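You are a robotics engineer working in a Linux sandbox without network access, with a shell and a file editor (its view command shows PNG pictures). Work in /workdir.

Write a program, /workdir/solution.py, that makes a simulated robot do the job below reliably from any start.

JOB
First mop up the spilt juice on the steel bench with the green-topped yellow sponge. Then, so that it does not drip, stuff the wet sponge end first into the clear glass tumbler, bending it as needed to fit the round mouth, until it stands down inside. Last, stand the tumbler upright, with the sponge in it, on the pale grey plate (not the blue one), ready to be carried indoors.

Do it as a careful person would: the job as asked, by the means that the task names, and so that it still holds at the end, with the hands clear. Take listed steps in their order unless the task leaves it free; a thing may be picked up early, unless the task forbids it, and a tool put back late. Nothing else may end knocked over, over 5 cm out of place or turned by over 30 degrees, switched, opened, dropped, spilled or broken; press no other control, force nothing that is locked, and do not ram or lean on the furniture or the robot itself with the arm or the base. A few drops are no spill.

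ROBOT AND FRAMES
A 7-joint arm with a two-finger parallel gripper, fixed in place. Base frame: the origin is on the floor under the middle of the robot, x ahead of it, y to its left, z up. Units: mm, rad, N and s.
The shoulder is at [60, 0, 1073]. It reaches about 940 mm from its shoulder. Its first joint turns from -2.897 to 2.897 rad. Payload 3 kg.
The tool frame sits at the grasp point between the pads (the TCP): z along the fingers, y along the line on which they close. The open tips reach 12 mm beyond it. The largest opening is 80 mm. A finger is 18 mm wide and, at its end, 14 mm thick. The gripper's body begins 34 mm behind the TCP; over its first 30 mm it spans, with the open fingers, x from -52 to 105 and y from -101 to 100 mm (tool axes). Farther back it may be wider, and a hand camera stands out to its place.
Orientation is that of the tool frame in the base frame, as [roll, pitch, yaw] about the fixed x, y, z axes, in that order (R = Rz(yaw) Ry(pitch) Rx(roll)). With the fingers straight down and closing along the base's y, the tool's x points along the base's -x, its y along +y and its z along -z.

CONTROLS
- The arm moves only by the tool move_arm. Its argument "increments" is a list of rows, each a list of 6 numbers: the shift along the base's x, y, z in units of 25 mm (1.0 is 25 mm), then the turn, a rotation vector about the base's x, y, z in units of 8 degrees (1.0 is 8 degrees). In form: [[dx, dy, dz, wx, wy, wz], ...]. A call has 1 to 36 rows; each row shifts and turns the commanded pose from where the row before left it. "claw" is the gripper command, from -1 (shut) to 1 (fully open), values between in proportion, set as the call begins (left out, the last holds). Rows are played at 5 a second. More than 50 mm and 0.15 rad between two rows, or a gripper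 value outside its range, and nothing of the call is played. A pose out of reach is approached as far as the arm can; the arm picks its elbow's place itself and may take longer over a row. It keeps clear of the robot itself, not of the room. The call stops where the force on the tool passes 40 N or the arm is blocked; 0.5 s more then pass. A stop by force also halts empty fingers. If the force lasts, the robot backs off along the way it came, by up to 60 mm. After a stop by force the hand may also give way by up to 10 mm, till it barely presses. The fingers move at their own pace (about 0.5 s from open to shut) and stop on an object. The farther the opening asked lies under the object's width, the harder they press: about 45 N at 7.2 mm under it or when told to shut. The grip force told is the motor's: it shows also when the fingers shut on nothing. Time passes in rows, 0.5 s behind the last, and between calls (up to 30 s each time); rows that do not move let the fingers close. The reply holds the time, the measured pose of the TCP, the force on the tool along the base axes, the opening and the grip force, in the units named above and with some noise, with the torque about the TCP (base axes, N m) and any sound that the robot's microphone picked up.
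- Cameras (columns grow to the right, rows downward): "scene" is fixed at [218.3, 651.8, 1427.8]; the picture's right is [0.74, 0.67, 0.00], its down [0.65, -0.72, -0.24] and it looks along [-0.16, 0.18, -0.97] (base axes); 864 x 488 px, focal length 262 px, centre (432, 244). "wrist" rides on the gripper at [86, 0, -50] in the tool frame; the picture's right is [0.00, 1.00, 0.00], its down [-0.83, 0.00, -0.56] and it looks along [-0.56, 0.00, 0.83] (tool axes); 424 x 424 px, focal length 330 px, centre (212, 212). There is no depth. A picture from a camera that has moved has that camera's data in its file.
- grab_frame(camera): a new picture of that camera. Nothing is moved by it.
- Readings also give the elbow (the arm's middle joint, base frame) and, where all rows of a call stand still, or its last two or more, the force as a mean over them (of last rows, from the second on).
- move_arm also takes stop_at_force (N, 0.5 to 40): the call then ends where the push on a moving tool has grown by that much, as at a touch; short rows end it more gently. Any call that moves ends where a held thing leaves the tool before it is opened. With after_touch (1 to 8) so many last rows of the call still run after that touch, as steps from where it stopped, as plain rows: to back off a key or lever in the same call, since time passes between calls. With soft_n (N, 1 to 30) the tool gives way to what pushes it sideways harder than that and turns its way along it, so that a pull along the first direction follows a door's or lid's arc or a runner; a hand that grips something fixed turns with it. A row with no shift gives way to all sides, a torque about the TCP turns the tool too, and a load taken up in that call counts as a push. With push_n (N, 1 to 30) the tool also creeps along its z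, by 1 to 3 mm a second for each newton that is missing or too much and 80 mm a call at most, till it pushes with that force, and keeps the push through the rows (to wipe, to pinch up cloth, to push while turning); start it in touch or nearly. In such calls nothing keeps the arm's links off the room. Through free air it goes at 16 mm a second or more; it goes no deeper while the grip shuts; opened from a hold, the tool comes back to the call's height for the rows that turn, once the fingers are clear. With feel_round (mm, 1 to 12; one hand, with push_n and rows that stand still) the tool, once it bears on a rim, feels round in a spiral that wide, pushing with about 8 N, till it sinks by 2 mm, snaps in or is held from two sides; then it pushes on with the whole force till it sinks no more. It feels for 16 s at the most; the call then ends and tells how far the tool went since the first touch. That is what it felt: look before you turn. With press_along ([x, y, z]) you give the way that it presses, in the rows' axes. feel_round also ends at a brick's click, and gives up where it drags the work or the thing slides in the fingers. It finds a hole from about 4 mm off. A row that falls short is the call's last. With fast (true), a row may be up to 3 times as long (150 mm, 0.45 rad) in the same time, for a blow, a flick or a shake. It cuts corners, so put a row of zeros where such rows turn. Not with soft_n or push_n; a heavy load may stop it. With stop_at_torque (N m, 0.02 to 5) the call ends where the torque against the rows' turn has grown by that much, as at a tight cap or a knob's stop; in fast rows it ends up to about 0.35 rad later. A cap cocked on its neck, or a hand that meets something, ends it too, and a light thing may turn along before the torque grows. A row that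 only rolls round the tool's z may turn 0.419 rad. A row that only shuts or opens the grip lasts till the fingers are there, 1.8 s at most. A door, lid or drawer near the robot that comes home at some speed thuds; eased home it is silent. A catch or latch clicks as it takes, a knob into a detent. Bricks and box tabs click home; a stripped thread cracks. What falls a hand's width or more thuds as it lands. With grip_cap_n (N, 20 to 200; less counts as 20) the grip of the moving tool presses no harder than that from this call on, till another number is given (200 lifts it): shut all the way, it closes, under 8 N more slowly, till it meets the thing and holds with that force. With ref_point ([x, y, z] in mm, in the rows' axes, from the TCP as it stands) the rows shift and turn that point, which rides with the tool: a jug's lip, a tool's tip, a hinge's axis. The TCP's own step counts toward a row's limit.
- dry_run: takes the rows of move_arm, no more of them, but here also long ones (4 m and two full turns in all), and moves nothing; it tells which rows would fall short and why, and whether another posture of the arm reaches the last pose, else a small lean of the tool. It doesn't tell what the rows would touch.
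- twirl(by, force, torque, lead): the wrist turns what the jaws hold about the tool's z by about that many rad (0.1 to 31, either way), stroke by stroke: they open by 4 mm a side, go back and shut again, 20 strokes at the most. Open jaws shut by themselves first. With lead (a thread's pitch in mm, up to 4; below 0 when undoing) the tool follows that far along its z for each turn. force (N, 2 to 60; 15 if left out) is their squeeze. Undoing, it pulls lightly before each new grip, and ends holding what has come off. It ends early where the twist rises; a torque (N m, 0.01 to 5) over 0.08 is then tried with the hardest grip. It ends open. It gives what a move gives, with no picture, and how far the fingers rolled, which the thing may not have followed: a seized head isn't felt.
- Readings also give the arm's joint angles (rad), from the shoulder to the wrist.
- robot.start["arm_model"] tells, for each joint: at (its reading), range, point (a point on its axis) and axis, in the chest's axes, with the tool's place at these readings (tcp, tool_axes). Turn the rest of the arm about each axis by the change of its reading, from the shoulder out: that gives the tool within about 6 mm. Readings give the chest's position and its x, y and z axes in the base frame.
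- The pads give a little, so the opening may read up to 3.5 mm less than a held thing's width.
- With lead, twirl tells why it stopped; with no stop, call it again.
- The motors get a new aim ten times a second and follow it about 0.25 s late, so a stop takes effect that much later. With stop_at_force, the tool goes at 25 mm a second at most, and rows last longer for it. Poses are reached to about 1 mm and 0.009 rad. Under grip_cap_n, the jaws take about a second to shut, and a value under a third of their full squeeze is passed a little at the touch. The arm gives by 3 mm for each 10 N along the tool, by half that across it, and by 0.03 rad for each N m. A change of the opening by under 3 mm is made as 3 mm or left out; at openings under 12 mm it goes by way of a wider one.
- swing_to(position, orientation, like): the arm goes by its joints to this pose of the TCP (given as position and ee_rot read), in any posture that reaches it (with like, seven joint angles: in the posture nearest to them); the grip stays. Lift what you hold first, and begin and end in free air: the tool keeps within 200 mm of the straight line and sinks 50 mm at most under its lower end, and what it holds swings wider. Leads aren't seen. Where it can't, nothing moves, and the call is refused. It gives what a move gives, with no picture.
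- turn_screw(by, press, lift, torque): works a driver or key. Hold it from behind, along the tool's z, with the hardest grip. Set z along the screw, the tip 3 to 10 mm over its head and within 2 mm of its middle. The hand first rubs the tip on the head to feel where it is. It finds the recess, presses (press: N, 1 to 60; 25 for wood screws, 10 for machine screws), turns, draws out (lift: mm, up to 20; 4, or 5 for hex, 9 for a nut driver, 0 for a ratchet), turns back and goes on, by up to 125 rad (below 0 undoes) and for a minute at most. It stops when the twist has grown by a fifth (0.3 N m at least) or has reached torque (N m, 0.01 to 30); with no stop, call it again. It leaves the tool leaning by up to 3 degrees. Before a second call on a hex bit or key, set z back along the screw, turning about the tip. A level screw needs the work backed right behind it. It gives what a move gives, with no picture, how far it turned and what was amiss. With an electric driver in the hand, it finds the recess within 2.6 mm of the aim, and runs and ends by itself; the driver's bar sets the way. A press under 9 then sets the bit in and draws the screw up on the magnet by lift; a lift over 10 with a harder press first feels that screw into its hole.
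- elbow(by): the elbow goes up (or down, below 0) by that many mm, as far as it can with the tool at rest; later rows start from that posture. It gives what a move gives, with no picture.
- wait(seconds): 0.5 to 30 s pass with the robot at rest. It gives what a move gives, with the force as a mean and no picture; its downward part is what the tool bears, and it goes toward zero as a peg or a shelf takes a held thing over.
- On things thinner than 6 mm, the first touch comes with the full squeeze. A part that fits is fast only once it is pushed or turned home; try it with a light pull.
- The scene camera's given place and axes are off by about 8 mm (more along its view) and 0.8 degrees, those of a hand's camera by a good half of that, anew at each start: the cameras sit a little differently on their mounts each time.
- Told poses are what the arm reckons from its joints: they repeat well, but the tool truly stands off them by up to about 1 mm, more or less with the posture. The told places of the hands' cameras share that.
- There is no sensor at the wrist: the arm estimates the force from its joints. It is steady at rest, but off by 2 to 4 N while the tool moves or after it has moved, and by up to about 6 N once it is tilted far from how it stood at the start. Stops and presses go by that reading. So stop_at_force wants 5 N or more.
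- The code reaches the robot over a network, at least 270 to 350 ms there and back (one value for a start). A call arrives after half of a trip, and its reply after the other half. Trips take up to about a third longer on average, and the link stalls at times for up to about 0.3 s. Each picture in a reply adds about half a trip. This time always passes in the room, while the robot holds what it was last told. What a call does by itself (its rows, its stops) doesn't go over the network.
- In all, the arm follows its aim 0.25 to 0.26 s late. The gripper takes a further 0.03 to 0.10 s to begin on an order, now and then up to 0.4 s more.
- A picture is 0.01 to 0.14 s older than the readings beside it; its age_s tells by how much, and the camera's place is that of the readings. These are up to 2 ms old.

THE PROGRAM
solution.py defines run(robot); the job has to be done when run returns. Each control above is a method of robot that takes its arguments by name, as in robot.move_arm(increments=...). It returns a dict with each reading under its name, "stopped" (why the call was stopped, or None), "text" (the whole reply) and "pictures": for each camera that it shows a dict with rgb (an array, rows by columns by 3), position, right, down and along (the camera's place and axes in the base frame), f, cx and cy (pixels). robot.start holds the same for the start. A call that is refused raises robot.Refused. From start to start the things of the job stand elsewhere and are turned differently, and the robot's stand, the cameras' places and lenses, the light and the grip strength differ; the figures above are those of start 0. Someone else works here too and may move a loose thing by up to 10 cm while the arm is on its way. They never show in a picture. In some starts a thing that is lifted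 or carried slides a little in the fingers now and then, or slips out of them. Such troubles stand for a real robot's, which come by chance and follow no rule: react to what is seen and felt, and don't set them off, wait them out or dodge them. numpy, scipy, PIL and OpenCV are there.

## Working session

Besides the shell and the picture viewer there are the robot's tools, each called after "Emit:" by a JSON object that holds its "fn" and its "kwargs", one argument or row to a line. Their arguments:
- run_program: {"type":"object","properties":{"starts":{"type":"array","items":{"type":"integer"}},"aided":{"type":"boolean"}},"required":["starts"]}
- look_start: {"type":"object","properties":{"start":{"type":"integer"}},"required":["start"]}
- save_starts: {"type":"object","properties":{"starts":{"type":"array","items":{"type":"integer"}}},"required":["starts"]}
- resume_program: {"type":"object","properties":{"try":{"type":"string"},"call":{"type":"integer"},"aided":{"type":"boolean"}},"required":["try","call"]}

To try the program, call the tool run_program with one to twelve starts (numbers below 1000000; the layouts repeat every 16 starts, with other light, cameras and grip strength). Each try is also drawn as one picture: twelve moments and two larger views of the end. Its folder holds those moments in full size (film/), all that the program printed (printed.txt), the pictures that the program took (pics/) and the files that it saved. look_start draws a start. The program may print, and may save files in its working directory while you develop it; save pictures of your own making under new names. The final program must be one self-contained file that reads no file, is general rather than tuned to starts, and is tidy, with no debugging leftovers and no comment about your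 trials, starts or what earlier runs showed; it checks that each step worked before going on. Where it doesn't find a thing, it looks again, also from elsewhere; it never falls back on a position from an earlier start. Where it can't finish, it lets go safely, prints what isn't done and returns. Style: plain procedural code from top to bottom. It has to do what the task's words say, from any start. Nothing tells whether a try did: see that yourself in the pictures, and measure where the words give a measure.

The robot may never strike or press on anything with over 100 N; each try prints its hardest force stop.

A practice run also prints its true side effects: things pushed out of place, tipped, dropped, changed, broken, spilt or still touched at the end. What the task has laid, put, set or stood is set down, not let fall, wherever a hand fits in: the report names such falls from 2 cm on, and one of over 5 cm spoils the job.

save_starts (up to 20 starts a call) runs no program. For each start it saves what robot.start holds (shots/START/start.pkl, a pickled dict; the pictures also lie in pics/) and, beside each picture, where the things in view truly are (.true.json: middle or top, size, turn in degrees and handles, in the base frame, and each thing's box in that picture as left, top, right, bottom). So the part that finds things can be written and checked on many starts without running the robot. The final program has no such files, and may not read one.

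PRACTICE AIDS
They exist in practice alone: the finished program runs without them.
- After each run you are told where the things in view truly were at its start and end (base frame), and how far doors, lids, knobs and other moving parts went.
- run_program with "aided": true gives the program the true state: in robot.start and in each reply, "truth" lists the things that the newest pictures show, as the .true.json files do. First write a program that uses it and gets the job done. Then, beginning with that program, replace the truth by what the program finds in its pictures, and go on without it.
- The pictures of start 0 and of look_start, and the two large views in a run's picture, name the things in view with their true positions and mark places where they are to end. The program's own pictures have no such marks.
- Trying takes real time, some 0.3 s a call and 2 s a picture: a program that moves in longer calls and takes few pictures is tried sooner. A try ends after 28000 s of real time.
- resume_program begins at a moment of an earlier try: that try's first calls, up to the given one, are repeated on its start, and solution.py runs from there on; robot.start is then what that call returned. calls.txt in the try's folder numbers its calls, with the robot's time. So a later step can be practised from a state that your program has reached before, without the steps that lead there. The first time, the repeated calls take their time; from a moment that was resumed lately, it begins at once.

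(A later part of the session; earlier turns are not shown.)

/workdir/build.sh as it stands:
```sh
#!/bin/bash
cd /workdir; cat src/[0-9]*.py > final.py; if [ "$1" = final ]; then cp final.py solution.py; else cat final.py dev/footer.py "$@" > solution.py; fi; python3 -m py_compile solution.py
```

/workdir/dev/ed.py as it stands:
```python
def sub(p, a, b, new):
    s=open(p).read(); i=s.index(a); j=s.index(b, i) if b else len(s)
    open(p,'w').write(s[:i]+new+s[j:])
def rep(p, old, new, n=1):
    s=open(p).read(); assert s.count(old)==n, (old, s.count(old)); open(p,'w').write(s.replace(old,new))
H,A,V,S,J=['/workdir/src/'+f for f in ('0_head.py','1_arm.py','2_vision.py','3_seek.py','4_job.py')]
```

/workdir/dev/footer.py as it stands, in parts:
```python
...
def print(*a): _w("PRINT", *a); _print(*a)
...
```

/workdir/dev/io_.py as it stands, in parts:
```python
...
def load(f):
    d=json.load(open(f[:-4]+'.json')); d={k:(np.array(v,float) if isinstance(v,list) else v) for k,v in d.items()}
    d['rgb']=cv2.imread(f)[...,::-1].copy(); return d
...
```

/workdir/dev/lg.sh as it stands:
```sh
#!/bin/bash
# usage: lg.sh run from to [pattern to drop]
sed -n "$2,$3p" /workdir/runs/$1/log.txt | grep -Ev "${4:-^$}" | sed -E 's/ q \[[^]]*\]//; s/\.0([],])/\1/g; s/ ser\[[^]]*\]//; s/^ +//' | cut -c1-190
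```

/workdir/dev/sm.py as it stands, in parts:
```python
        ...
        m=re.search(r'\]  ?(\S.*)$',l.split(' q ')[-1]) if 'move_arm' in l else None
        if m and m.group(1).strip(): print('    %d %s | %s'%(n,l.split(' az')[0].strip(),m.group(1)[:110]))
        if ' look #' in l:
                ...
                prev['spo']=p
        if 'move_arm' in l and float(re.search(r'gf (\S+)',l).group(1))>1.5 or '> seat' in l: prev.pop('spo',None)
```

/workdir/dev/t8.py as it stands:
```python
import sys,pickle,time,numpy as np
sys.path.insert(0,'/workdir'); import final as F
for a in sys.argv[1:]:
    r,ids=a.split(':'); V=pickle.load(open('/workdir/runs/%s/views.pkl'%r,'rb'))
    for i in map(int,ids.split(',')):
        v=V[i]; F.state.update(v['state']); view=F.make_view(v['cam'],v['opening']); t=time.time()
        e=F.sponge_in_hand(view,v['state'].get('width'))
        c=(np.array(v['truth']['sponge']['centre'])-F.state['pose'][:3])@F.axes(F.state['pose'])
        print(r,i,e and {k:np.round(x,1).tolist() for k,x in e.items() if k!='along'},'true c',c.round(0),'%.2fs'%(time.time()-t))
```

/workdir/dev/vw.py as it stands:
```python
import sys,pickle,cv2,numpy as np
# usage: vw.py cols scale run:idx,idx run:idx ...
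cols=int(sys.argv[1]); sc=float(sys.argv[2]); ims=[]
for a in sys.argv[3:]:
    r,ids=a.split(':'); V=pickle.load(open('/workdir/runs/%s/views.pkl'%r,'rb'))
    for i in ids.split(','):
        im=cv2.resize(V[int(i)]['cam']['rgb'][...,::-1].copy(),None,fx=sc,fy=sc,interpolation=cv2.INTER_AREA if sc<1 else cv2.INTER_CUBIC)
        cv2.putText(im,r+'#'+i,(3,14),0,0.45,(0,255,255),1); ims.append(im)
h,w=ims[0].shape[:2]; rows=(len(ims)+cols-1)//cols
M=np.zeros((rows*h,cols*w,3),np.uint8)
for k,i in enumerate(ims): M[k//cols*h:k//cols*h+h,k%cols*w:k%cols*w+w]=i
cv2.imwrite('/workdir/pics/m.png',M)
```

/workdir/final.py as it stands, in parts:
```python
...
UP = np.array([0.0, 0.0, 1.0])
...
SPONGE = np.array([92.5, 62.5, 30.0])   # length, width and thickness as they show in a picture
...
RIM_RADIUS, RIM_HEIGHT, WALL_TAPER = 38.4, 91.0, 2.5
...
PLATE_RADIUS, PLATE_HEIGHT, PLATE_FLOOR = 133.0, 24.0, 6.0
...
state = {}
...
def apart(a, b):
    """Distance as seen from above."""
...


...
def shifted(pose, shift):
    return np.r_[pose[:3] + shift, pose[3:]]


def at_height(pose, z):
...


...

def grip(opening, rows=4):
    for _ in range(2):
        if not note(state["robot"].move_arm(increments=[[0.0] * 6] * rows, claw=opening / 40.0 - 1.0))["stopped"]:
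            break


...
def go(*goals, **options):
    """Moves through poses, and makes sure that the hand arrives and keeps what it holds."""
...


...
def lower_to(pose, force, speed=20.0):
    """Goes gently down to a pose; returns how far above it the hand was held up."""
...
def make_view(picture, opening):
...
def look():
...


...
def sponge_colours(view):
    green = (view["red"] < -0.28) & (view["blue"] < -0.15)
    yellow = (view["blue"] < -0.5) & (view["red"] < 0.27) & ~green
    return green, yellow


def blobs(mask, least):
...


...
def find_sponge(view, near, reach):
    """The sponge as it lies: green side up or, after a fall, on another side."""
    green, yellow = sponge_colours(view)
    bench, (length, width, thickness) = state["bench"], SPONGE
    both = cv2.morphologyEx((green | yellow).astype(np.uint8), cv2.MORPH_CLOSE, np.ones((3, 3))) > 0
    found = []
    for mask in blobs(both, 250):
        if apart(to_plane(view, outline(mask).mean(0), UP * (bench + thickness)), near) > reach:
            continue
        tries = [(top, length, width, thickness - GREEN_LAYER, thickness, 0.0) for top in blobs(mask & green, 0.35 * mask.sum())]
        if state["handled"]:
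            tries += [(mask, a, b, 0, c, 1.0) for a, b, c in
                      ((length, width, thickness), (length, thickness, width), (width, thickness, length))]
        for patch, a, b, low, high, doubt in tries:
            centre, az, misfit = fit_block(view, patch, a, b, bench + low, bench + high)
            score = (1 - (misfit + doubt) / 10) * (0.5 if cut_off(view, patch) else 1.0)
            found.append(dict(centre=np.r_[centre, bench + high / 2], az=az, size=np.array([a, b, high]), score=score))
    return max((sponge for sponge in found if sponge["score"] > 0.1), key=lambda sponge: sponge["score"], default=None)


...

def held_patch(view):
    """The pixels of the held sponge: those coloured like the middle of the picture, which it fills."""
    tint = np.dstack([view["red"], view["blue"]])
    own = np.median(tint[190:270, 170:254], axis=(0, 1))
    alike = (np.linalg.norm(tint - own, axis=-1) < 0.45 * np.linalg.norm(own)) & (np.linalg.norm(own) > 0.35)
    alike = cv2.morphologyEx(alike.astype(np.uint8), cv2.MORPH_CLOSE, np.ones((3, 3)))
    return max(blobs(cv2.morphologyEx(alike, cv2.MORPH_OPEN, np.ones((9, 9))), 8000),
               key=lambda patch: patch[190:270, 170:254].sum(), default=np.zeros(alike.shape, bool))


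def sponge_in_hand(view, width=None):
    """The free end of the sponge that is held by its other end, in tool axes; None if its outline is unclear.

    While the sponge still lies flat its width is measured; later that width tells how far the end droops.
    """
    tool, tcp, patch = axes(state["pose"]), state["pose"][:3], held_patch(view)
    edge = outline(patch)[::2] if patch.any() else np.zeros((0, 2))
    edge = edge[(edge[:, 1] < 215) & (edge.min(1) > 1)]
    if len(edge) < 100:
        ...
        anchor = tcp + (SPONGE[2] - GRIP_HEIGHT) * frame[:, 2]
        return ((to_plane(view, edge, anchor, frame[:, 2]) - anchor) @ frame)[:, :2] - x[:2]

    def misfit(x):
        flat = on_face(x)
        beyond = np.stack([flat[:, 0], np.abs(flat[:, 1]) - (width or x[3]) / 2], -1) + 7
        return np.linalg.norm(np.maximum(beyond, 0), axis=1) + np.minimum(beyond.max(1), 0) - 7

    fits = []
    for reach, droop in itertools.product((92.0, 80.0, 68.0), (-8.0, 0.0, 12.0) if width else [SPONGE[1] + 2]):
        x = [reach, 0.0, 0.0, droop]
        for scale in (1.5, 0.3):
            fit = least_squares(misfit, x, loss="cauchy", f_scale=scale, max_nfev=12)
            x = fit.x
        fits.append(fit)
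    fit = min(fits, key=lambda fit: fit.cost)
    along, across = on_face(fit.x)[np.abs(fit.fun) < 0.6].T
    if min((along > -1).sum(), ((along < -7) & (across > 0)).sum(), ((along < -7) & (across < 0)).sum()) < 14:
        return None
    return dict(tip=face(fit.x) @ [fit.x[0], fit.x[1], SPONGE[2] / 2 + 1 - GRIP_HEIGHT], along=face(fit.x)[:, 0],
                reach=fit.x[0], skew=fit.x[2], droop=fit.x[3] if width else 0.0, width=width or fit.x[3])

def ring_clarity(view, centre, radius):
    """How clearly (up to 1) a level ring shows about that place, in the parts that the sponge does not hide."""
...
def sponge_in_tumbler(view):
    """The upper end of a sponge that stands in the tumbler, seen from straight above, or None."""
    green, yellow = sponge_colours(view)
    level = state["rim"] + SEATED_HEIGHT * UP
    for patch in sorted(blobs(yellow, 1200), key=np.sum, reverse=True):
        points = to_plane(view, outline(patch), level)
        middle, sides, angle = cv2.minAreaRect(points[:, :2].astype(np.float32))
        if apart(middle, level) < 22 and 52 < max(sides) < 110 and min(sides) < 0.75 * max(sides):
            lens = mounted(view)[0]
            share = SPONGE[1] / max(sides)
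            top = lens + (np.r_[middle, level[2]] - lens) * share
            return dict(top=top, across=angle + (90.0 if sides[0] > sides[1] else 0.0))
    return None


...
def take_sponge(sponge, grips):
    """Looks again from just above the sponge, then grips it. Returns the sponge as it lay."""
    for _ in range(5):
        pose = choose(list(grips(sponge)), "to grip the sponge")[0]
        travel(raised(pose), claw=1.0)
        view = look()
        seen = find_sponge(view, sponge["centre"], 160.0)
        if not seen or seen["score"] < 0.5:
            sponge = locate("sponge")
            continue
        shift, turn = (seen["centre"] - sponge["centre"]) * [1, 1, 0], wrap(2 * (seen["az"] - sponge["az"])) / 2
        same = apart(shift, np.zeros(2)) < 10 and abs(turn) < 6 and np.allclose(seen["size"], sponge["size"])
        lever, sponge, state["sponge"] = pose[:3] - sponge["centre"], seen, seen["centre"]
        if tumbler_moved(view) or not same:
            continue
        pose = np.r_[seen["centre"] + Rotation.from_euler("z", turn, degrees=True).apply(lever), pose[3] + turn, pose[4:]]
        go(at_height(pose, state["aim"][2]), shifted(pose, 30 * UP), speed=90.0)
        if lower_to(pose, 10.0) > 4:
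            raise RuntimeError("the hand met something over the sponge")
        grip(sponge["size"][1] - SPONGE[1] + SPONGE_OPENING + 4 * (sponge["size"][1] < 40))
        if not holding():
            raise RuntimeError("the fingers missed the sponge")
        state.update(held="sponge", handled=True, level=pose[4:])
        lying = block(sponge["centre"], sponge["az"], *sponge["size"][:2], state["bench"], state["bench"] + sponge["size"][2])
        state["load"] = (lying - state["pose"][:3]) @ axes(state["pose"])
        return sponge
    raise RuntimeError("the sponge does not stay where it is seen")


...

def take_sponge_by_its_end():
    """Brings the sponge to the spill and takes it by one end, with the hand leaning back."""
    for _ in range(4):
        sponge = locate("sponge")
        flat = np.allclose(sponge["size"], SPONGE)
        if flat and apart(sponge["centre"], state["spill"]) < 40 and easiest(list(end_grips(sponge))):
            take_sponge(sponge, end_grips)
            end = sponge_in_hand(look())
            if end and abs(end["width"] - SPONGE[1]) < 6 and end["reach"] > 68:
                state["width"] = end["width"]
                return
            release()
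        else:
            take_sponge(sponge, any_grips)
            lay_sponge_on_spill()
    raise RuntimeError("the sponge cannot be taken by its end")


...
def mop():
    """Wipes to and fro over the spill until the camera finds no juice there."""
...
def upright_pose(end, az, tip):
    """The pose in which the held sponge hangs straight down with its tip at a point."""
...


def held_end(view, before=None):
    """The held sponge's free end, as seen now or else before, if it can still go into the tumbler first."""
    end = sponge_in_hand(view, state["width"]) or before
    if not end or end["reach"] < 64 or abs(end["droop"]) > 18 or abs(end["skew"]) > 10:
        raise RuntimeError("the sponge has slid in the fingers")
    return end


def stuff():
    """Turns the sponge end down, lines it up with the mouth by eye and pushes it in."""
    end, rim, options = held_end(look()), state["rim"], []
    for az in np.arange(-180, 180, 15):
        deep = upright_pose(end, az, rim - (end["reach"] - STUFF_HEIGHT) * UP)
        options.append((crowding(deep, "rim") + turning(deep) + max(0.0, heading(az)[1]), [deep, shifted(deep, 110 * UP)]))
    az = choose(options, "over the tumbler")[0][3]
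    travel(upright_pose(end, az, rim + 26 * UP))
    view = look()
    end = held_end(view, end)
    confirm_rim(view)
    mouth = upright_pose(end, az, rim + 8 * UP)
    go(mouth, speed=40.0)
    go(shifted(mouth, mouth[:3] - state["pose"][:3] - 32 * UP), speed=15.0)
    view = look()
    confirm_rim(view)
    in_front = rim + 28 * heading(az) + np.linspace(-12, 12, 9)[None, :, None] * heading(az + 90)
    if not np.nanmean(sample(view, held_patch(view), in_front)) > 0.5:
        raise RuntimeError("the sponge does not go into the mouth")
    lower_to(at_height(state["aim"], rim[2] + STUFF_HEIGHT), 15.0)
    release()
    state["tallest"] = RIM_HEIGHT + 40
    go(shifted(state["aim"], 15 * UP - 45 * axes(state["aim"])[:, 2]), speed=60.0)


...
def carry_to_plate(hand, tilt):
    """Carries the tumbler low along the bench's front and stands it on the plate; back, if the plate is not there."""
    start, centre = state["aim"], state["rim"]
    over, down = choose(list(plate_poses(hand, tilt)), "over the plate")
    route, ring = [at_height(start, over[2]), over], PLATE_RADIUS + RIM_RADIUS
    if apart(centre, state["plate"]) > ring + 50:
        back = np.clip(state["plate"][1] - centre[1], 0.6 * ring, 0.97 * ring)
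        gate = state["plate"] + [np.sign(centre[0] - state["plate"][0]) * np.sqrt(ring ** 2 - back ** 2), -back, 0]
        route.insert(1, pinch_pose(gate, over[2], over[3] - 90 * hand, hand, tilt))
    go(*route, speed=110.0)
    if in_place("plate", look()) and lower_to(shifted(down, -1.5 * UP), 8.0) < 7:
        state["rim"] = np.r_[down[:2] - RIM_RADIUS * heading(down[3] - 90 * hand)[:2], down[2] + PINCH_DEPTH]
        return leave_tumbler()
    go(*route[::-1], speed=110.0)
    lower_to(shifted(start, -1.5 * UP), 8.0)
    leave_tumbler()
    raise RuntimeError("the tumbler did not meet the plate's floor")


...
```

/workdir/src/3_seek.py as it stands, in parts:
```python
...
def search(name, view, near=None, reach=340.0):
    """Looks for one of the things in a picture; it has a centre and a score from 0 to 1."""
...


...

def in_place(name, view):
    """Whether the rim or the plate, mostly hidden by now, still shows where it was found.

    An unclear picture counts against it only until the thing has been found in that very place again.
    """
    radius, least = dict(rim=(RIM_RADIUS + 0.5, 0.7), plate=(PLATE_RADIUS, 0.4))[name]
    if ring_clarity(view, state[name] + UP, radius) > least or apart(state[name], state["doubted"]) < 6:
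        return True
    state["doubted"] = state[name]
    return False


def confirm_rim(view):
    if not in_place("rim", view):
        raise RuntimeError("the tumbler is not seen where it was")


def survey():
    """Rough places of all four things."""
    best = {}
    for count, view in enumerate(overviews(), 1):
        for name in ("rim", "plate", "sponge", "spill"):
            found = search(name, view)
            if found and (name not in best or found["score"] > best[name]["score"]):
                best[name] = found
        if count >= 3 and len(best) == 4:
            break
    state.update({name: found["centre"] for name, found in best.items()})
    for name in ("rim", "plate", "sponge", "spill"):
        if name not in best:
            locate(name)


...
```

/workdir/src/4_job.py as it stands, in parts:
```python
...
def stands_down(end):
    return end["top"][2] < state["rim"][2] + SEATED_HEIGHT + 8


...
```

```bash
cd /workdir && python3 dev/sm.py 12 | grep -v "has slid\|does not go into" | cut -c1-200; for s in 1 2 7 8 9 10 11 12; do echo == $s; grep -B4 "has slid" runs/012_start$s/log.txt | grep -E "sponge_in_hand" | head -3 | sed -E 's/along:[^]]*\], //; s/^ +//'; done
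```

```text
012_start0 (L0) t=194.3 clar 0.94 0.89 0.92 0.90 0.96 top 986.2 964.5 972.6 juice []
    120 MOVED spo [284. 437. 938.] -> [285. 437. 919.]
    140 c74 move_arm n=12 t=179.7 [11.6, 731.4, 952.4] | stopped in row 12: the force on the tool changed by as much as was asked; the commanded pose now lies on the r
    141 c75 move_arm n=4 t=181.4 [10.5, 731.7, 952.0] | stopped in row 4: the force on the tool changed by as much as was asked; the commanded pose now lies on the ro
012_start1 (L1) t=282.8 clar 0.95 0.91 0.91 0.91 0.83 0.90 0.82 top 982.4 964.0 968.1 971.5 juice []
    153 MOVED spo [450. 625. 934.] -> [450. 626. 920.]
    173 c89 move_arm n=12 t=220.0 [141.2, 697.5, 959.2] | stopped in row 10: the force on the tool changed by as much as was asked; the commanded pose now lies on the r
    174 c90 move_arm n=6 t=221.7 [140.9, 697.6, 959.2] | stopped in row 4: the force on the tool changed by as much as was asked; the commanded pose now lies on the ro
    177 c92 move_arm n=13 t=230.7 [464.4, 591.4, 953.2] | stopped in row 11: the force on the tool changed by as much as was asked; the commanded pose now lies on the r
    178 c93 move_arm n=6 t=232.4 [464.9, 590.6, 953.3] | stopped in row 4: the force on the tool changed by as much as was asked; the commanded pose now lies on the ro
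    183 PRINT Setback: the tumbler did not meet the plate's floor
012_start2 (L2) t=228.4 clar 0.95 0.88 0.89 0.89 0.90 top 985.1 968.4 963.3 juice []
    55 c25 move_arm n=4 t=53.8 [544.1, 575.6, 880.5] | stopped in row 1: the held thing left the tool; the commanded pose is now the measured one  
    76 c37 move_arm n=4 t=84.9 [168.6, 455.2, 879.5] | stopped in row 2: the held thing left the tool; the commanded pose is now the measured one  
    155 MOVED spo [393. 611. 937.] -> [393. 611. 920.]
    175 c91 move_arm n=12 t=215.4 [79.6, 661.3, 948.4] | stopped in row 12: the force on the tool changed by as much as was asked; the commanded pose now lies on the r
012_start4 (L4) t=258.3 clar 0.90 0.88 0.90 0.92 0.98 0.93 top 985.5 967.6 961.1 958.3 juice []
    121 MOVED spo [298. 565. 939.] -> [298. 565. 920.]
    187 PRINT Setback: the sponge is not to be seen
012_start5 (L5) t=193.8 clar 0.92 0.88 0.92 0.95 0.93 top 984.6 961.7 969.1 juice []
    120 MOVED spo [376. 679. 938.] -> [377. 679. 919.]
012_start6 (L6) t=196.7 clar 0.94 0.86 0.91 0.88 0.97 top 986.1 966.8 977.6 juice []
    120 MOVED spo [367. 534. 939.] -> [367. 534. 920.]
012_start7 (L7) t=678.6 clar 0.93 0.87 0.92 0.85 0.91 0.87 0.92 0.83 0.93 0.86 0.95 0.85 0.93 0.89 0.90 0.92 0.94 top 981.1 962.0 970.7 juice []
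    55 c25 move_arm n=4 t=48.6 [404.7, 603.3, 881.1] | stopped in row 2: the held thing left the tool; the commanded pose is now the measured one  
    163 c83 move_arm n=4 t=188.4 [115.3, 506.4, 881.5] | stopped in row 4: the held thing left the tool; the commanded pose is now the measured one  
    198 c100 move_arm n=4 t=220.9 [114.7, 504.0, 881.5] | stopped in row 3: the held thing left the tool; the commanded pose is now the measured one  
    241 c122 move_arm n=4 t=270.5 [115.7, 502.5, 882.0] | stopped in row 4: the held thing left the tool; the commanded pose is now the measured one  
    276 c139 move_arm n=4 t=303.0 [116.2, 502.7, 881.9] | stopped in row 3: the held thing left the tool; the commanded pose is now the measured one  
    353 c177 move_arm n=4 t=383.5 [114.5, 507.1, 882.6] | stopped in row 3: the held thing left the tool; the commanded pose is now the measured one  
    422 c210 move_arm n=4 t=447.8 [115.5, 504.3, 882.0] | stopped in row 4: the held thing left the tool; the commanded pose is now the measured one  
    549 c274 move_arm n=4 t=594.2 [116.6, 497.7, 880.8] | stopped in row 2: the held thing left the tool; the commanded pose is now the measured one  
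    583 MOVED spo [282. 518. 934.] -> [282. 518. 919.]
012_start8 (L8) t=264.0 clar 0.97 0.91 0.92 0.93 0.97 top 985.4 963.4 969.7 juice []
    187 MOVED spo [355. 621. 939.] -> [355. 621. 920.]
012_start9 (L9) t=226.3 clar 0.90 0.90 0.89 0.90 0.96 top 985.7 967.4 975.4 juice []
    153 MOVED spo [345. 666. 935.] -> [345. 666. 919.]
012_start10 (L10) t=423.6 clar 0.94 0.90 0.90 0.90 0.98 top 987.9 967.5 976.6 juice []
    55 c25 move_arm n=4 t=52.3 [567.2, 586.5, 885.7] | stopped in row 4: the held thing left the tool; the commanded pose is now the measured one  
    76 c37 move_arm n=4 t=83.3 [168.2, 507.0, 880.1] | stopped in row 2: the held thing left the tool; the commanded pose is now the measured one  
    122 c63 move_arm n=4 t=145.9 [167.3, 505.8, 881.6] | stopped in row 2: the held thing left the tool; the commanded pose is now the measured one  
    123 c64 move_arm n=4 t=146.6 [167.4, 505.7, 881.9] | stopped in row 1: the held thing left the tool; the commanded pose is now the measured one  
    191 c96 move_arm n=4 t=207.2 [170.0, 507.4, 880.5] | stopped in row 4: the held thing left the tool; the commanded pose is now the measured one  
    226 c113 move_arm n=4 t=239.2 [169.6, 507.9, 881.2] | stopped in row 3: the held thing left the tool; the commanded pose is now the measured one  
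    261 c130 move_arm n=4 t=271.5 [168.1, 507.6, 881.1] | stopped in row 4: the held thing left the tool; the commanded pose is now the measured one  
    296 c147 move_arm n=4 t=303.5 [167.9, 506.6, 881.5] | stopped in row 4: the held thing left the tool; the commanded pose is now the measured one  
    331 c164 move_arm n=4 t=336.0 [167.1, 505.6, 881.3] | stopped in row 4: the held thing left the tool; the commanded pose is now the measured one  
    365 MOVED spo [370. 605. 940.] -> [370. 605. 920.]
    385 c193 move_arm n=12 t=408.6 [76.6, 737.6, 949.3] | stopped in row 12: the force on the tool changed by as much as was asked; the commanded pose now lies on the r
012_start11 (L11) t=237.6 clar 0.96 0.92 0.95 0.94 0.97 top 984.0 961.6 969.7 juice []
    154 MOVED spo [462. 532. 938.] -> [462. 532. 919.]
    174 c90 move_arm n=12 t=224.4 [90.3, 810.7, 948.8] | stopped in row 12: the force on the tool changed by as much as was asked; the commanded pose now lies on the r
012_start12 (L12) t=245.8 clar 0.94 0.91 0.92 0.88 0.92 top 987.3 968.6 975.8 juice []
    153 MOVED spo [348. 663. 937.] -> [348. 664. 920.]
    173 c89 move_arm n=12 t=223.9 [82.6, 829.2, 946.5] | stopped in row 12: the force on the tool changed by as much as was asked; the commanded pose now lies on the r
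== 1
= sponge_in_hand view#17 None
== 2
= sponge_in_hand view#17 None
== 7
= sponge_in_hand view#17 None
= sponge_in_hand view#28 {tip:[57.1, 1.8, 54.4], reach:78.71, skew:-1.29, droop:0.00, width:63.58}
= sponge_in_hand view#29 None
== 8
= sponge_in_hand view#17 None
= sponge_in_hand view#21 {tip:[59.6, -0.5, 56.6], reach:82.03, skew:0.20, droop:0.00, width:65.18}
= sponge_in_hand view#22 None
== 9
= sponge_in_hand view#17 None
== 10
= sponge_in_hand view#17 None
= sponge_in_hand view#21 {tip:[58.1, 0.8, 55.3], reach:80.08, skew:0.18, droop:0.00, width:64.10}
= sponge_in_hand view#22 None
== 11
= sponge_in_hand view#17 None
== 12
= sponge_in_hand view#17 None
```

```bash
cd /workdir && python3 dev/vw.py 4 0.75 012_start1:17 012_start2:17 012_start7:17,29 012_start8:17,22 012_start10:17,22 012_start9:17 012_start11:17 012_start12:17 012_start7:25; dev/lg.sh 012_start1 160 184; dev/lg.sh 012_start4 140 200 "find_sponge.*None"
```

```text
> take_tumbler t=198.0 
c82 move_arm n=11 t=201.8 [464.8, 590, 1003] az23 tl-0 F [-1.3, -0.2, -1.2] op 16.4 gf 0.0   
c83 look #29 spo[450, 626, 920] tum[450, 626, 906]
= ring_clarity view#29 0.91
c84 move_arm n=18 t=206.8 [464.9, 589.3, 940.7] az23 tl-0 F [-0.1, -1, 1.4] op 16.4 gf 0.0   
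= lower_to  -1.24
c85 move_arm n=3 t=208.3 [464.3, 590.4, 941] az23 tl-0 F [-1.1, -0.9, 1.6] op 16.4 gf 0.1   
c86 move_arm n=6 t=210.6 [464.2, 590.5, 940.9] az23 tl-0 F [-1.7, 0.9, 1.2] op 4.0 gf 27.4   
= take_tumbler  (1, 0)
> carry_to_plate t=210.6 
c87 move_arm n=25 t=216.5 [141.1, 697.5, 980.9] az-6 tl-0 F [-1.1, -0.4, -4] op 3.1 gf 27.3   
c88 look #30 spo[146, 735, 948] tum[146, 734, 934] tilt1
= ring_clarity view#30 0.83
c89 move_arm n=12 t=220.0 [141.2, 697.5, 959.2] az-6 tl-0 F [-1.4, -0.4, -3.1] op 3.1 gf 26.8 stopped in row 10: the force on the tool changed by as much as was asked; the commanded pose now
c90 move_arm n=6 t=221.7 [140.9, 697.6, 959.2] az-7 tl-0 F [0.2, -0.2, -2.1] op 3.1 gf 27.0 stopped in row 4: the force on the tool changed by as much as was asked; the commanded pose now li
= lower_to  12.76
c91 move_arm n=25 t=227.6 [464.4, 591, 983.4] az22 tl0 F [-3.4, -0.9, -2.5] op 3.1 gf 27.1   
c92 move_arm n=13 t=230.7 [464.4, 591.4, 953.2] az23 tl-0 F [-3, -0.7, -0.8] op 3.1 gf 27.1 stopped in row 11: the force on the tool changed by as much as was asked; the commanded pose now l
c93 move_arm n=6 t=232.4 [464.9, 590.6, 953.3] az23 tl-0 F [-3.1, 1, -1] op 3.1 gf 27.7 stopped in row 4: the force on the tool changed by as much as was asked; the commanded pose now lies o
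= lower_to  12.86
c94 move_arm n=4 t=234.6 [464.6, 590.6, 952.6] az23 tl0 F [-2.3, -0.7, -1.4] op 16.0 gf 0.1   
c95 move_arm n=7 t=236.9 [464.2, 590.7, 987.5] az23 tl0 F [-1.4, 1.4, -0.8] op 16.0 gf 0.0   
c96 move_arm n=3 t=238.4 [464, 590.4, 1003.4] az23 tl0 F [-2.5, 0.2, 0.2] op 16.0 gf 0.1   
PRINT Setback: the tumbler did not meet the plate's floor
> let_go t=238.4 
= ring_clarity view#25 0.98
c75 move_arm n=12 t=182.2 [61.1, 692.4, 946.6] az0 tl0 F [1.3, -1, 0.7] op 4.8 gf 35.9   
= lower_to  0.08
c76 move_arm n=4 t=184.7 [61, 692, 947.2] az0 tl0 F [1.4, 0.5, -0.3] op 15.7 gf 0.0   
c77 move_arm n=7 t=186.9 [60.6, 692, 978.3] az0 tl-0 F [1, 1.3, -0.5] op 15.7 gf 0.0   
c78 move_arm n=3 t=188.3 [60.7, 691.9, 1001.1] az0 tl-0 F [1.1, 0.9, -0.1] op 15.7 gf 0.1   
> locate t=188.3 (plate)
c79 move_arm n=11 t=191.4 [14.5, 702.9, 1197.2] az30 tl27 F [0, -0.8, -0.3] op 15.7 gf 0.0   
c80 look #26 spo[61, 730, 926] tum[61, 729, 912]
= find_plate view#26 {centre:[60.8, 729.2, 884], score:0.90}
> locate t=191.4 (rim, 4.00)
c81 move_arm n=7 t=194.2 [6.7, 730.5, 1071] az0 tl27 F [1.1, 1.6, -0.1] op 15.7 gf 0.0   
c82 look #27 spo[61, 730, 926] tum[61, 729, 912]
= find_rim view#27 {centre:[60.8, 729.1, 957], radius:38.29, score:1.00}
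= sponge_in_tumbler view#27 None
= plan_wipe  135.00
> locate t=194.2 (sponge)
c83 move_arm n=10 t=197.9 [90.8, 491.4, 1088.3] az-10 tl27 F [3, 0.9, -0.2] op 15.7 gf 0.0   
c84 look #28 spo[61, 730, 926] tum[61, 729, 912]
c85 move_arm n=7 t=200.6 [102, 517.3, 1189.2] az-39 tl27 F [2.3, 2, 1.3] op 15.7 gf 0.0   
c86 look #29 spo[61, 730, 926] tum[61, 729, 912]
c87 move_arm n=9 t=203.8 [14.3, 518.5, 1212.1] az-85 tl10 F [2.8, 1.3, -2.6] op 15.7 gf 0.1   
c88 look #30 spo[61, 730, 926] tum[61, 729, 912]
c89 move_arm n=10 t=207.2 [262, 501.6, 1212] az-112 tl10 F [1.7, 2.7, -1.8] op 15.7 gf 0.0   
c90 look #31 spo[61, 730, 926] tum[61, 729, 912]
c91 move_arm n=9 t=210.4 [468.4, 453.8, 1211.9] az-132 tl5 F [1.3, 3.1, -0.3] op 15.7 gf 0.1   
c92 look #32 spo[61, 730, 926] tum[61, 729, 912]
c93 move_arm n=17 t=215.2 [379.7, 554.4, 1211.6] az-30 tl20 F [0.9, -0.9, -0.3] op 15.7 gf 0.1   
c94 look #33 spo[61, 730, 926] tum[61, 729, 912]
c95 move_arm n=11 t=218.8 [114.2, 638.5, 1212] az-5 tl20 F [2.3, 0.3, -0.2] op 15.7 gf 0.0   
c96 look #34 spo[61, 730, 926] tum[61, 729, 912]
c97 move_arm n=10 t=222.2 [-146, 564.3, 1212.3] az-10 tl15 F [0.5, 0.7, -0.4] op 15.7 gf 0.0   
c98 look #35 spo[61, 730, 926] tum[61, 729, 912]
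c99 move_arm n=24 t=228.4 [566.6, 355.6, 1211.7] az-145 tl0 F [1, 2.2, -2.3] op 15.7 gf 0.0   
c100 look #36 spo[61, 730, 926] tum[61, 729, 912]
c101 move_arm n=14 t=232.6 [170.7, 415.2, 1212.5] az-105 tl20 F [1.5, 2, 0.3] op 15.7 gf 0.1   
c102 look #37 spo[61, 730, 926] tum[61, 729, 912]
PRINT Setback: the sponge is not to be seen
> let_go t=232.6 
> locate t=232.6 (rim, 4.00)
c103 move_arm n=17 t=237.4 [5.6, 729.4, 1071.4] az0 tl27 F [0.7, 1.7, 0] op 15.7 gf 0.1   
c104 look #38 spo[61, 730, 926] tum[61, 729, 912]
= find_rim view#38 {centre:[60.7, 728.8, 957], radius:38.32, score:1.00}
= sponge_in_tumbler view#38 {top:[59, 734.9, 961.1], across:89.62}
> seat t=237.4 
c105 move_arm n=19 t=242.8 [59.4, 731.8, 999.6] az-90 tl0 F [-1.3, 1.7, 0.2] op 19.6 gf 0.2   
c106 look #39 spo[61, 730, 926] tum[61, 729, 912]
= ring_clarity view#39 0.93
c107 move_arm n=8 t=245.8 [59, 732.3, 979.1] az-90 tl0 F [0.5, 2.4, 2.2] op 19.6 gf 0.0   
= lower_to  0.08
c108 move_arm n=4 t=247.5 [59.5, 732, 999.5] az-90 tl0 F [-0.4, 1.5, 0.2] op 19.6 gf 0.0   
```

View /workdir/pics/m.png

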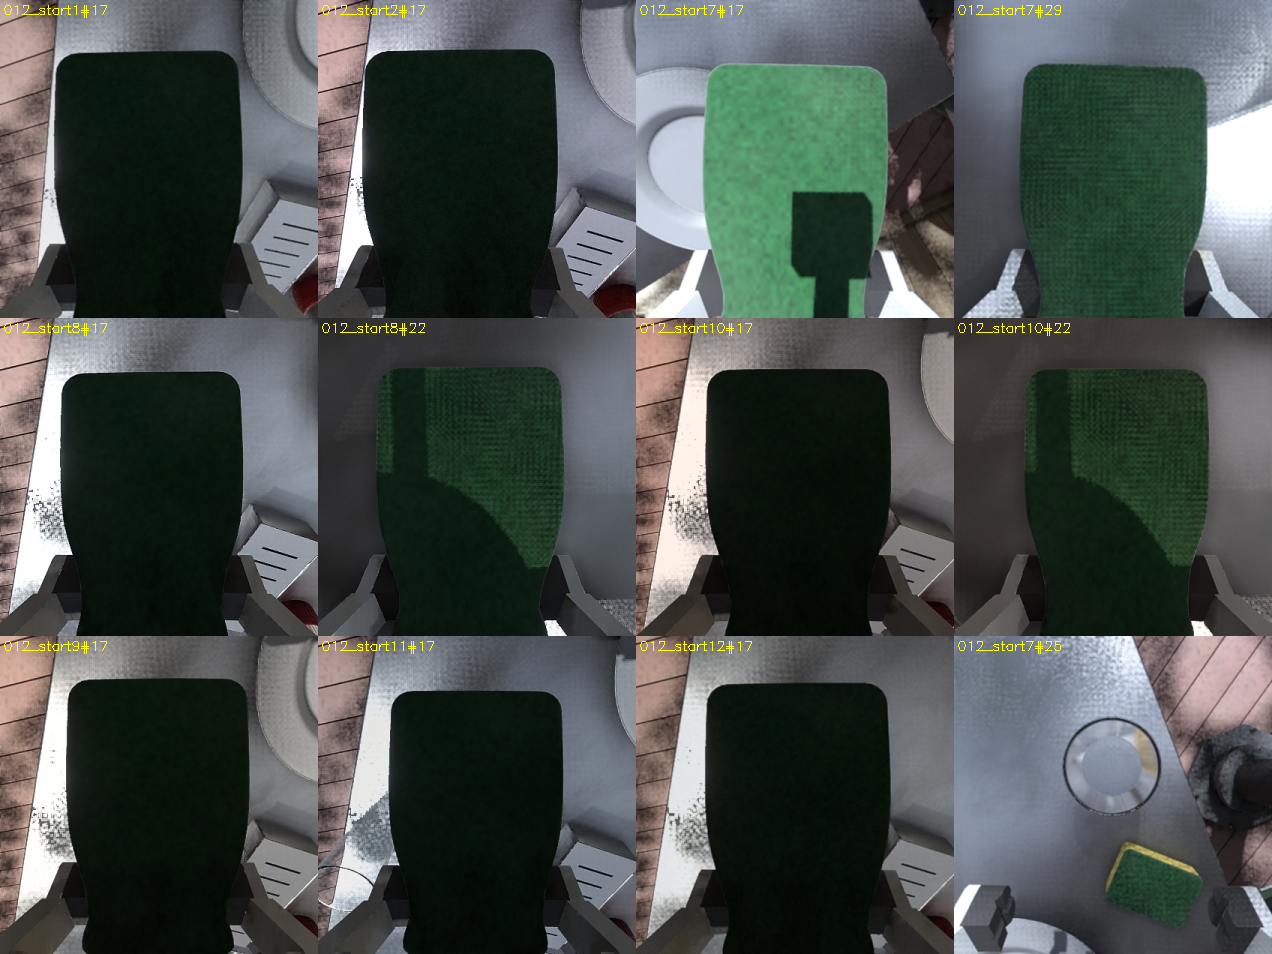

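```bash
cd /workdir && cat > dev/t11.py <<'E'
import sys,pickle,time,numpy as np,cv2
sys.path.insert(0,'/workdir'); import final as F
ims=[]
for a in sys.argv[1:]:
    r,ids=a.split(':'); V=pickle.load(open('/workdir/runs/%s/views.pkl'%r,'rb'))
    for i in map(int,ids.split(',')):
        v=V[i]; F.state.update(v['state']); view=F.make_view(v['cam'],v['opening'])
        m=F.held_patch(view); im=(255*(view['rgb'][...,::-1]/255.)**0.6).astype(np.uint8).copy()
        cv2.drawContours(im,cv2.findContours(m.astype(np.uint8),cv2.RETR_LIST,cv2.CHAIN_APPROX_NONE)[0],-1,(0,0,255),1)
        print(r,i,np.median(view['rgb'][190:270,170:254],axis=(0,1)),np.median(view['red'][190:270,170:254]).round(2),np.median(view['blue'][190:270,170:254]).round(2), v['state'].get('width'))
        ims.append(cv2.resize(im,None,fx=.75,fy=.75,interpolation=cv2.INTER_AREA))
while len(ims)%4: ims.append(ims[0]*0)
cv2.imwrite('/workdir/pics/m.png',np.vstack([np.hstack(ims[k:k+4]) for k in range(0,len(ims),4)]))
E
grep -B3 "does not go into" runs/012_start7/log.txt | head -0; grep -n "ring_clarity" runs/012_start7/log.txt | head -4;  python3 dev/t11.py 012_start1:17 012_start7:17,29,24 012_start8:22 012_start10:17 012_start11:17 012_start4:27
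```

```text
131: = ring_clarity view#23 0.93
135: = ring_clarity view#24 0.87
209: = ring_clarity view#35 0.92
213: = ring_clarity view#36 0.85
012_start1 17 [ 8. 20. 11.] -0.69 -0.54 65.26290423159625
012_start7 17 [ 82. 150. 104.] -0.54 -0.44 64.27041061424715
012_start7 29 [35. 67. 47.] -0.55 -0.45 63.57959795017697
012_start7 24 [14. 32. 20.] -0.66 -0.43 64.12090469356394
012_start8 22 [24. 50. 31.] -0.64 -0.46 65.17846723045618
012_start10 17 [ 7. 16.  7.] -0.66 -0.59 65.73807782594969
012_start11 17 [ 6. 17.  9.] -0.69 -0.56 64.58119857198787
012_start4 27 [145. 146. 131.] 0.0 -0.0 65.29010266960127
```

View /workdir/pics/m.png

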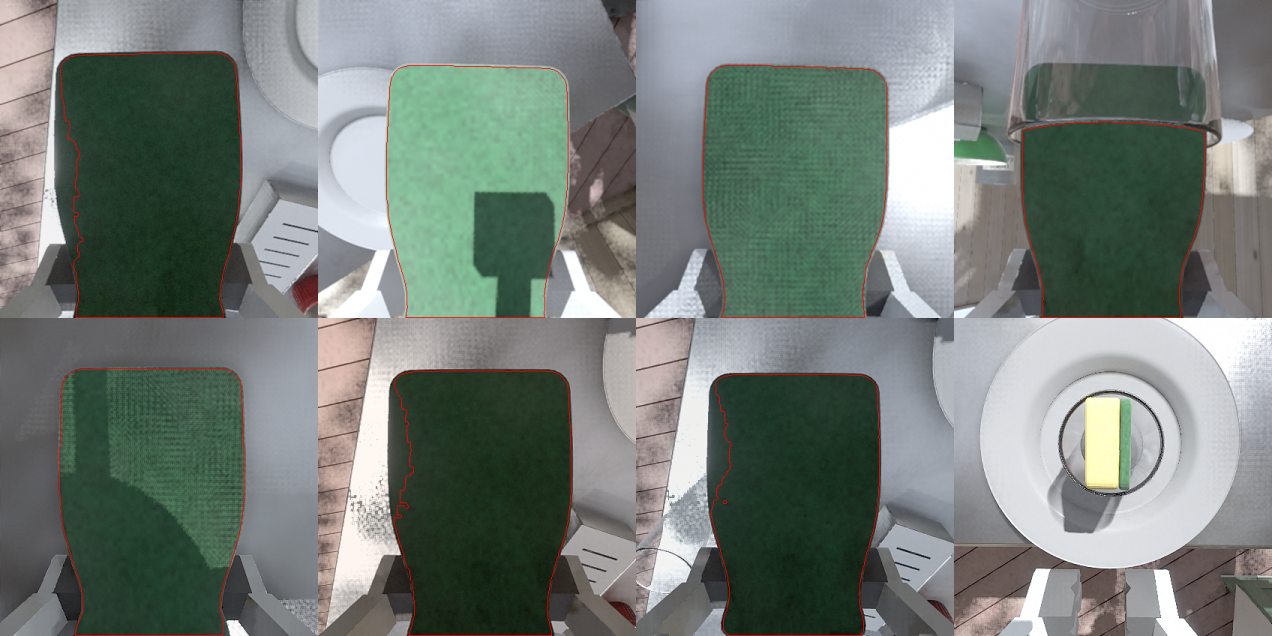

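```bash
cd /workdir && cat > /tmp/d.py <<'E'
import sys,pickle,time,numpy as np,cv2
sys.path.insert(0,'/workdir'); import final as F
ls=F.least_squares
def spy(*a,**k):
    f=ls(*a,**k); print(np.round(a[1],1),'->',f.x.round(1),'%.1f'%f.cost,f.nfev,f.status,(np.abs(f.fun)<.6).mean().round(2)); return f
F.least_squares=spy
v=pickle.load(open('/workdir/runs/012_start7/views.pkl','rb'))[29]; F.state.update(v['state']); view=F.make_view(v['cam'],v['opening'])
print(F.sponge_in_hand(view,v['state']['width']))
v=pickle.load(open('/workdir/runs/012_start4/views.pkl','rb'))[27]; F.state.update(v['state']); view=F.make_view(v['cam'],v['opening'])
print(view['rgb'][170,200],view['red'][170,200],view['blue'][170,200],view['rgb'][170,228],view['red'][170,228],view['blue'][170,228])
E
python3 /tmp/d.py
```

```text
[92.  0.  0. -8.] -> [78.7 -0.1 -1.3 -0. ] 2.5 12 0 1.0
[78.7 -0.1 -1.3 -0. ] -> [78.7 -0.  -1.3 -0.1] 2.0 4 2 1.0
[92.  0.  0.  0.] -> [78.7 -0.1 -1.2  0.1] 2.7 12 0 1.0
[78.7 -0.1 -1.2  0.1] -> [78.7 -0.  -1.3 -0.1] 2.0 5 2 1.0
[92.  0.  0. 12.] -> [80.6  0.6 -1.3  3. ] 69.4 12 0 0.59
[80.6  0.6 -1.3  3. ] -> [78.7 -0.  -1.3 -0.1] 2.0 11 2 1.0
[80.  0.  0. -8.] -> [78.7 -0.  -1.3 -0. ] 2.4 12 0 1.0
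[78.7 -0.  -1.3 -0. ] -> [78.7 -0.  -1.3 -0.1] 2.0 4 2 1.0
[80.  0.  0.  0.] -> [78.7 -0.  -1.3 -0. ] 2.4 10 2 1.0
[78.7 -0.  -1.3 -0. ] -> [78.7 -0.  -1.3 -0.1] 2.0 4 2 1.0
[80.  0.  0. 12.] -> [118.8  19.    6.8 -63.8] 0.0 12 0 1.0
[118.8  19.    6.8 -63.8] -> [118.8  17.1   7.8 -63.8] 0.0 12 0 1.0
[68.  0.  0. -8.] -> [78.7 -0.  -1.3 -0. ] 2.4 12 0 1.0
[78.7 -0.  -1.3 -0. ] -> [78.7 -0.  -1.3 -0.1] 2.0 4 2 1.0
[68.  0.  0.  0.] -> [78.7 -0.  -1.3 -0. ] 2.4 12 0 1.0
[78.7 -0.  -1.3 -0. ] -> [78.7 -0.  -1.3 -0.1] 2.0 4 2 1.0
[68.  0.  0. 12.] -> [101.2  12.3  10.  -63.8] 0.0 11 1 1.0
[101.2  12.3  10.  -63.8] -> [101.2  12.3  10.  -63.8] 0.0 1 1 1.0
None
[254 255 173] 0.021257067 -0.40496874 [ 67 126  77] -0.55889857 -0.46851948
```

```bash
cd /workdir && python3 - <<'E'
import sys; sys.path.insert(0,'dev')
from ed import *
rep(V,'''    yellow = (view["blue"] < -0.5) & (view["red"] < 0.27) & ~green
''','''    yellow = (view["blue"] < np.where(view["rgb"][..., 1] > 235, -0.22, -0.5)) & (view["red"] < 0.27) & ~green
''')
sub(V,'def held_patch','def sponge_in_hand','''def held_patch(view):
    """The pixels of the held sponge: those like the middle of the picture, which it fills, in colour or in darkness."""
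    middle = np.s_[190:270, 170:254]
    tint, light = np.dstack([view["red"], view["blue"]]), cv2.GaussianBlur(view["light"], (0, 0), 1.0)
    own, shade, bright = np.median(tint[middle], axis=(0, 1)), np.median(light[middle]), np.percentile(light, 85)
    alike = (np.linalg.norm(tint - own, axis=-1) < 0.45 * np.linalg.norm(own)) & (np.linalg.norm(own) > 0.3)
    if bright - shade > 1.5:
        alike |= light < 0.55 * shade + 0.45 * bright
    alike = cv2.morphologyEx(alike.astype(np.uint8), cv2.MORPH_CLOSE, np.ones((3, 3)))
    return max(blobs(cv2.morphologyEx(alike, cv2.MORPH_OPEN, np.ones((9, 9))), 8000),
               key=lambda patch: patch[middle].sum(), default=np.zeros(alike.shape, bool))


''')
rep(V,'''    fits = []
    for reach, droop in itertools.product((92.0, 80.0, 68.0), (-8.0, 0.0, 12.0) if width else [SPONGE[1] + 2]):
        x = [reach, 0.0, 0.0, droop]
        for scale in (1.5, 0.3):
            fit = least_squares(misfit, x, loss="cauchy", f_scale=scale, max_nfev=12)
''','''    fits, bounds = [], ([40, -25, -25, -20 if width else 50], [110, 25, 25, 35 if width else 80])
    for reach, last in itertools.product((92.0, 80.0, 68.0), (-6.0, 2.0, 12.0) if width else [SPONGE[1] + 2]):
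        x = [reach, 0.0, 0.0, last]
        for scale in (1.5, 0.3):
            fit = least_squares(misfit, x, bounds=bounds, loss="cauchy", f_scale=scale, max_nfev=15)
''')
rep(V,'''    green, yellow = sponge_colours(view)
    level =''','''    coloured = cv2.morphologyEx(np.logical_or(*sponge_colours(view)).astype(np.uint8), cv2.MORPH_OPEN, np.ones((5, 5)))
    level =''')
rep(V,'sorted(blobs(yellow, 1200)','sorted(blobs(coloured, 1500)')
rep(V,'min(sides) < 0.75 * max(sides)','min(sides) < 0.85 * max(sides)')
rep(A,'''def grip(opening, rows=4):
    for _ in range(2):''','''def grip(opening, rows=4):
    for _ in range(3):''')
sub(S,'def in_place','def survey','''def confirm_rim(view):
    """Stops unless the rim, partly hidden by the sponge, still shows where it was found.

    An unclear picture counts against it only until the tumbler has been found in that very place again.
    """
    if ring_clarity(view, state["rim"] + UP, RIM_RADIUS + 0.5) < 0.7 and apart(state["rim"], state["doubted"]) > 6:
        state["doubted"] = state["rim"]
        raise RuntimeError("the tumbler is not seen where it was")


''')
sub(J,'def held_end','def stuff','''def held_end(before):
    """The held sponge's free end and a picture of it; stops if it can no longer go into the tumbler first."""
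    view = look()
    end = sponge_in_hand(view, state["width"]) or before
    if end["reach"] < 64 or abs(end["droop"]) > 18 or abs(end["skew"]) > 10:
        raise RuntimeError("the sponge has slid in the fingers")
    return end, view


''')
rep(J,'def stuff():','def stuff(end):')
rep(J,'end, rim, options = held_end(look()), state["rim"], []','end, rim, options = held_end(end)[0], state["rim"], []')
sub(J,'''    view = look()
    end = held_end(view, end)''','    lower_to(at_height(state["aim"], rim[2] + STUFF','''    end, view = held_end(end)
    confirm_rim(view)
    mouth = upright_pose(end, az, rim + 8 * UP)
    go(mouth, speed=40.0)
    if lower_to(shifted(mouth, mouth[:3] - state["pose"][:3] - 32 * UP), 8.0, 15.0) > 4:
        raise RuntimeError("the sponge does not go into the mouth")
    confirm_rim(look())
''')
rep(J,'''                state["width"] = end["width"]
                return
''','''                state["width"] = end["width"]
                return end
''')
rep(J,'''        take_sponge_by_its_end()
        if not state["mopped"]:
            mop()
        stuff()
''','''        free_end = take_sponge_by_its_end()
        if not state["mopped"]:
            mop()
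        stuff(free_end)
''')
rep(J,'''    if in_place("plate", look()) and lower_to(shifted(down, -1.5 * UP), 8.0) < 7:
''','''    seen = ring_clarity(look(), state["plate"], PLATE_RADIUS) > 0.6
    if lower_to(shifted(down, -1.5 * UP), 8.0) < 7 or seen:
''')
E
./build.sh; python3 dev/t8.py 012_start1:17 012_start7:17,29 012_start8:17,22 012_start10:17,22 012_start11:17 012_start12:17 010_start3:5,13 009_start13:16
cat > dev/t12.py <<'E'
# re-evaluates every in-hand and in-tumbler view of a run against the truth
import sys,pickle,glob,re,numpy as np
sys.path.insert(0,'/workdir'); import final as F
for d in sorted(glob.glob('/workdir/runs/%03d_*'%int(sys.argv[1]))):
    V=pickle.load(open(d+'/views.pkl','rb')); L=open(d+'/log.txt').read(); o=[];t=[]
    for i in map(int,re.findall(r'sponge_in_hand view#(\d+)',L)):
        v=V[i]; F.state.update(v['state']); e=F.sponge_in_hand(F.make_view(v['cam'],v['opening']),v['state'].get('width'))
        o.append('None' if e is None else '%.0f/%.0f/%.0f'%(e['reach'],e['skew'],e['droop']))
    for i in map(int,re.findall(r'sponge_in_tumbler view#(\d+)',L)):
        v=V[i]; F.state.update(v['state']); e=F.sponge_in_tumbler(F.make_view(v['cam'],v['opening']))
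        z=v['truth'].get('sponge',{}).get('centre',[0,0,0])[2]
        if e or z>900: t.append('None' if e is None else '%+.0f'%(e['top'][2]-z-46))
    print(d[-7:],' '.join(o[:9]),'None x%d'%o.count('None'),'|',' '.join(t))
E
python3 dev/t12.py 12
```

```text
012_start1 17 {'tip': [58.0, -0.0, 58.7], 'reach': 82.3, 'skew': 1.0, 'droop': 1.9, 'width': 65.3} true c [22. -1. 26.] 0.10s
012_start7 17 {'tip': [56.7, 1.3, 56.7], 'reach': 80.0, 'skew': -1.1, 'droop': 1.4, 'width': 64.3} true c [23. -0. 25.] 0.09s
012_start7 29 {'tip': [57.1, 1.8, 54.3], 'reach': 78.7, 'skew': -1.3, 'droop': -0.1, 'width': 63.6} true c [21.  0. 25.] 0.09s
012_start8 17 {'tip': [57.8, 0.1, 58.3], 'reach': 82.0, 'skew': 0.5, 'droop': 1.7, 'width': 65.1} true c [21.  0. 25.] 0.12s
012_start8 22 {'tip': [59.7, -0.6, 56.4], 'reach': 82.0, 'skew': 0.2, 'droop': -0.1, 'width': 65.2} true c [23.  0. 25.] 0.08s
012_start10 17 {'tip': [57.6, 1.0, 58.2], 'reach': 81.7, 'skew': 0.9, 'droop': 1.8, 'width': 65.7} true c [21. -0. 24.] 0.12s
012_start10 22 {'tip': [58.0, 0.9, 55.3], 'reach': 80.0, 'skew': 0.0, 'droop': 0.1, 'width': 64.1} true c [22. -0. 25.] 0.08s
012_start11 17 {'tip': [57.9, 0.0, 57.3], 'reach': 81.3, 'skew': 0.1, 'droop': 1.1, 'width': 64.6} true c [23. -0. 24.] 0.11s
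012_start12 17 {'tip': [58.5, -0.0, 57.8], 'reach': 82.1, 'skew': 0.5, 'droop': 1.1, 'width': 65.5} true c [23.  0. 26.] 0.10s
010_start3 5 {'tip': [58.2, -0.7, 55.0], 'reach': 79.9, 'skew': 1.3, 'droop': -0.2, 'width': 65.1} true c [23. -0. 24.] 0.10s
010_start3 13 {'tip': [58.1, -0.8, 55.2], 'reach': 80.0, 'skew': 1.3, 'droop': -0.1, 'width': 65.1} true c [22. -1. 24.] 0.11s
009_start13 16 {'tip': [57.0, 0.3, 54.3], 'reach': 78.6, 'skew': -0.1, 'droop': -0.0, 'width': 64.5} true c [21. -0. 23.] 0.08s
_start0 79/0/0 80/-0/1 80/-1/-0 None x0 | +2 -1 -0
_start1 81/0/0 82/1/2 82/-0/-1 83/-0/-0 84/1/-0 None x0 | +2 -2 +1 +2
start10 81/-0/0 82/1/2 81/0/2 80/0/0 80/-0/-1 81/-0/-0 81/1/-1 82/1/-0 82/0/0 None x0 | +2 +1 +4
start11 80/-1/0 81/0/1 79/-1/0 79/-1/-0 80/1/-0 None x0 | -0 -3 -3
start12 80/-0/0 82/1/1 80/-0/-0 80/-0/-0 81/1/-0 None x0 | +4 -0 +3
_start2 82/0/0 83/1/1 83/-0/1 82/-0/-0 83/1/-0 None x0 | +2 +2 +1
_start4 80/1/0 81/-0/1 81/0/0 None x0 | +0 +1 -1 +0 -1
_start5 80/-0/0 81/1/1 80/0/-1 None x0 | +1 -3 -1
_start6 80/0/0 80/-0/2 80/-1/1 None x0 | +1 -0 +6
_start7 80/-0/0 80/-1/1 79/-1/0 79/-1/-0 79/-1/1 79/-1/1 79/-1/-0 79/-0/-0 79/-0/-0 None x0 | +1 -3 -2
_start8 81/0/0 82/1/2 82/0/-0 82/0/-0 81/-0/0 81/-0/-0 81/1/1 None x0 | +1 -3 -1
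_start9 81/-0/0 82/0/1 81/0/-1 81/0/-0 81/1/-1 None x0 | +5 +2 +3
```

```bash
cd /workdir && sed -i 's/SEATED_HEIGHT + 8$/SEATED_HEIGHT + 11/' src/4_job.py && grep -n "SEATED_HEIGHT + 11" src/4_job.py && ./build.sh && python3 - <<'E'
import sys; sys.path.insert(0,'dev')
from ed import *
rep('dev/sm.py',"if m and m.group(1).strip(): print","if m and m.group(1).strip() and not ('n=4' in l and 'left the tool' in l) and 'as much as was asked' not in l: print")
rep('dev/sm.py',"> 1.5 or '> seat' in l" if False else ">1.5 or '> seat' in l",">1.5 or '> seat' in l or 'ring_clarity' in l")
rep('dev/sm.py',"    prev={}\n","""    print('    hand',' '.join('%.0f/%.0f/%.0f'%tuple(float(re.search(k+r':([-\\d.]+)',l).group(1)) for k in ('reach','skew','droop')) if 'reach' in l else 'None' for l in L if '= sponge_in_hand' in l),'| short',' '.join(l.split()[-1] for l in L if '= lower_to' in l and abs(float(l.split()[-1]))>2.5))
    prev={}
""")
E
```

```text
200:    return end["top"][2] < state["rim"][2] + SEATED_HEIGHT + 11
```

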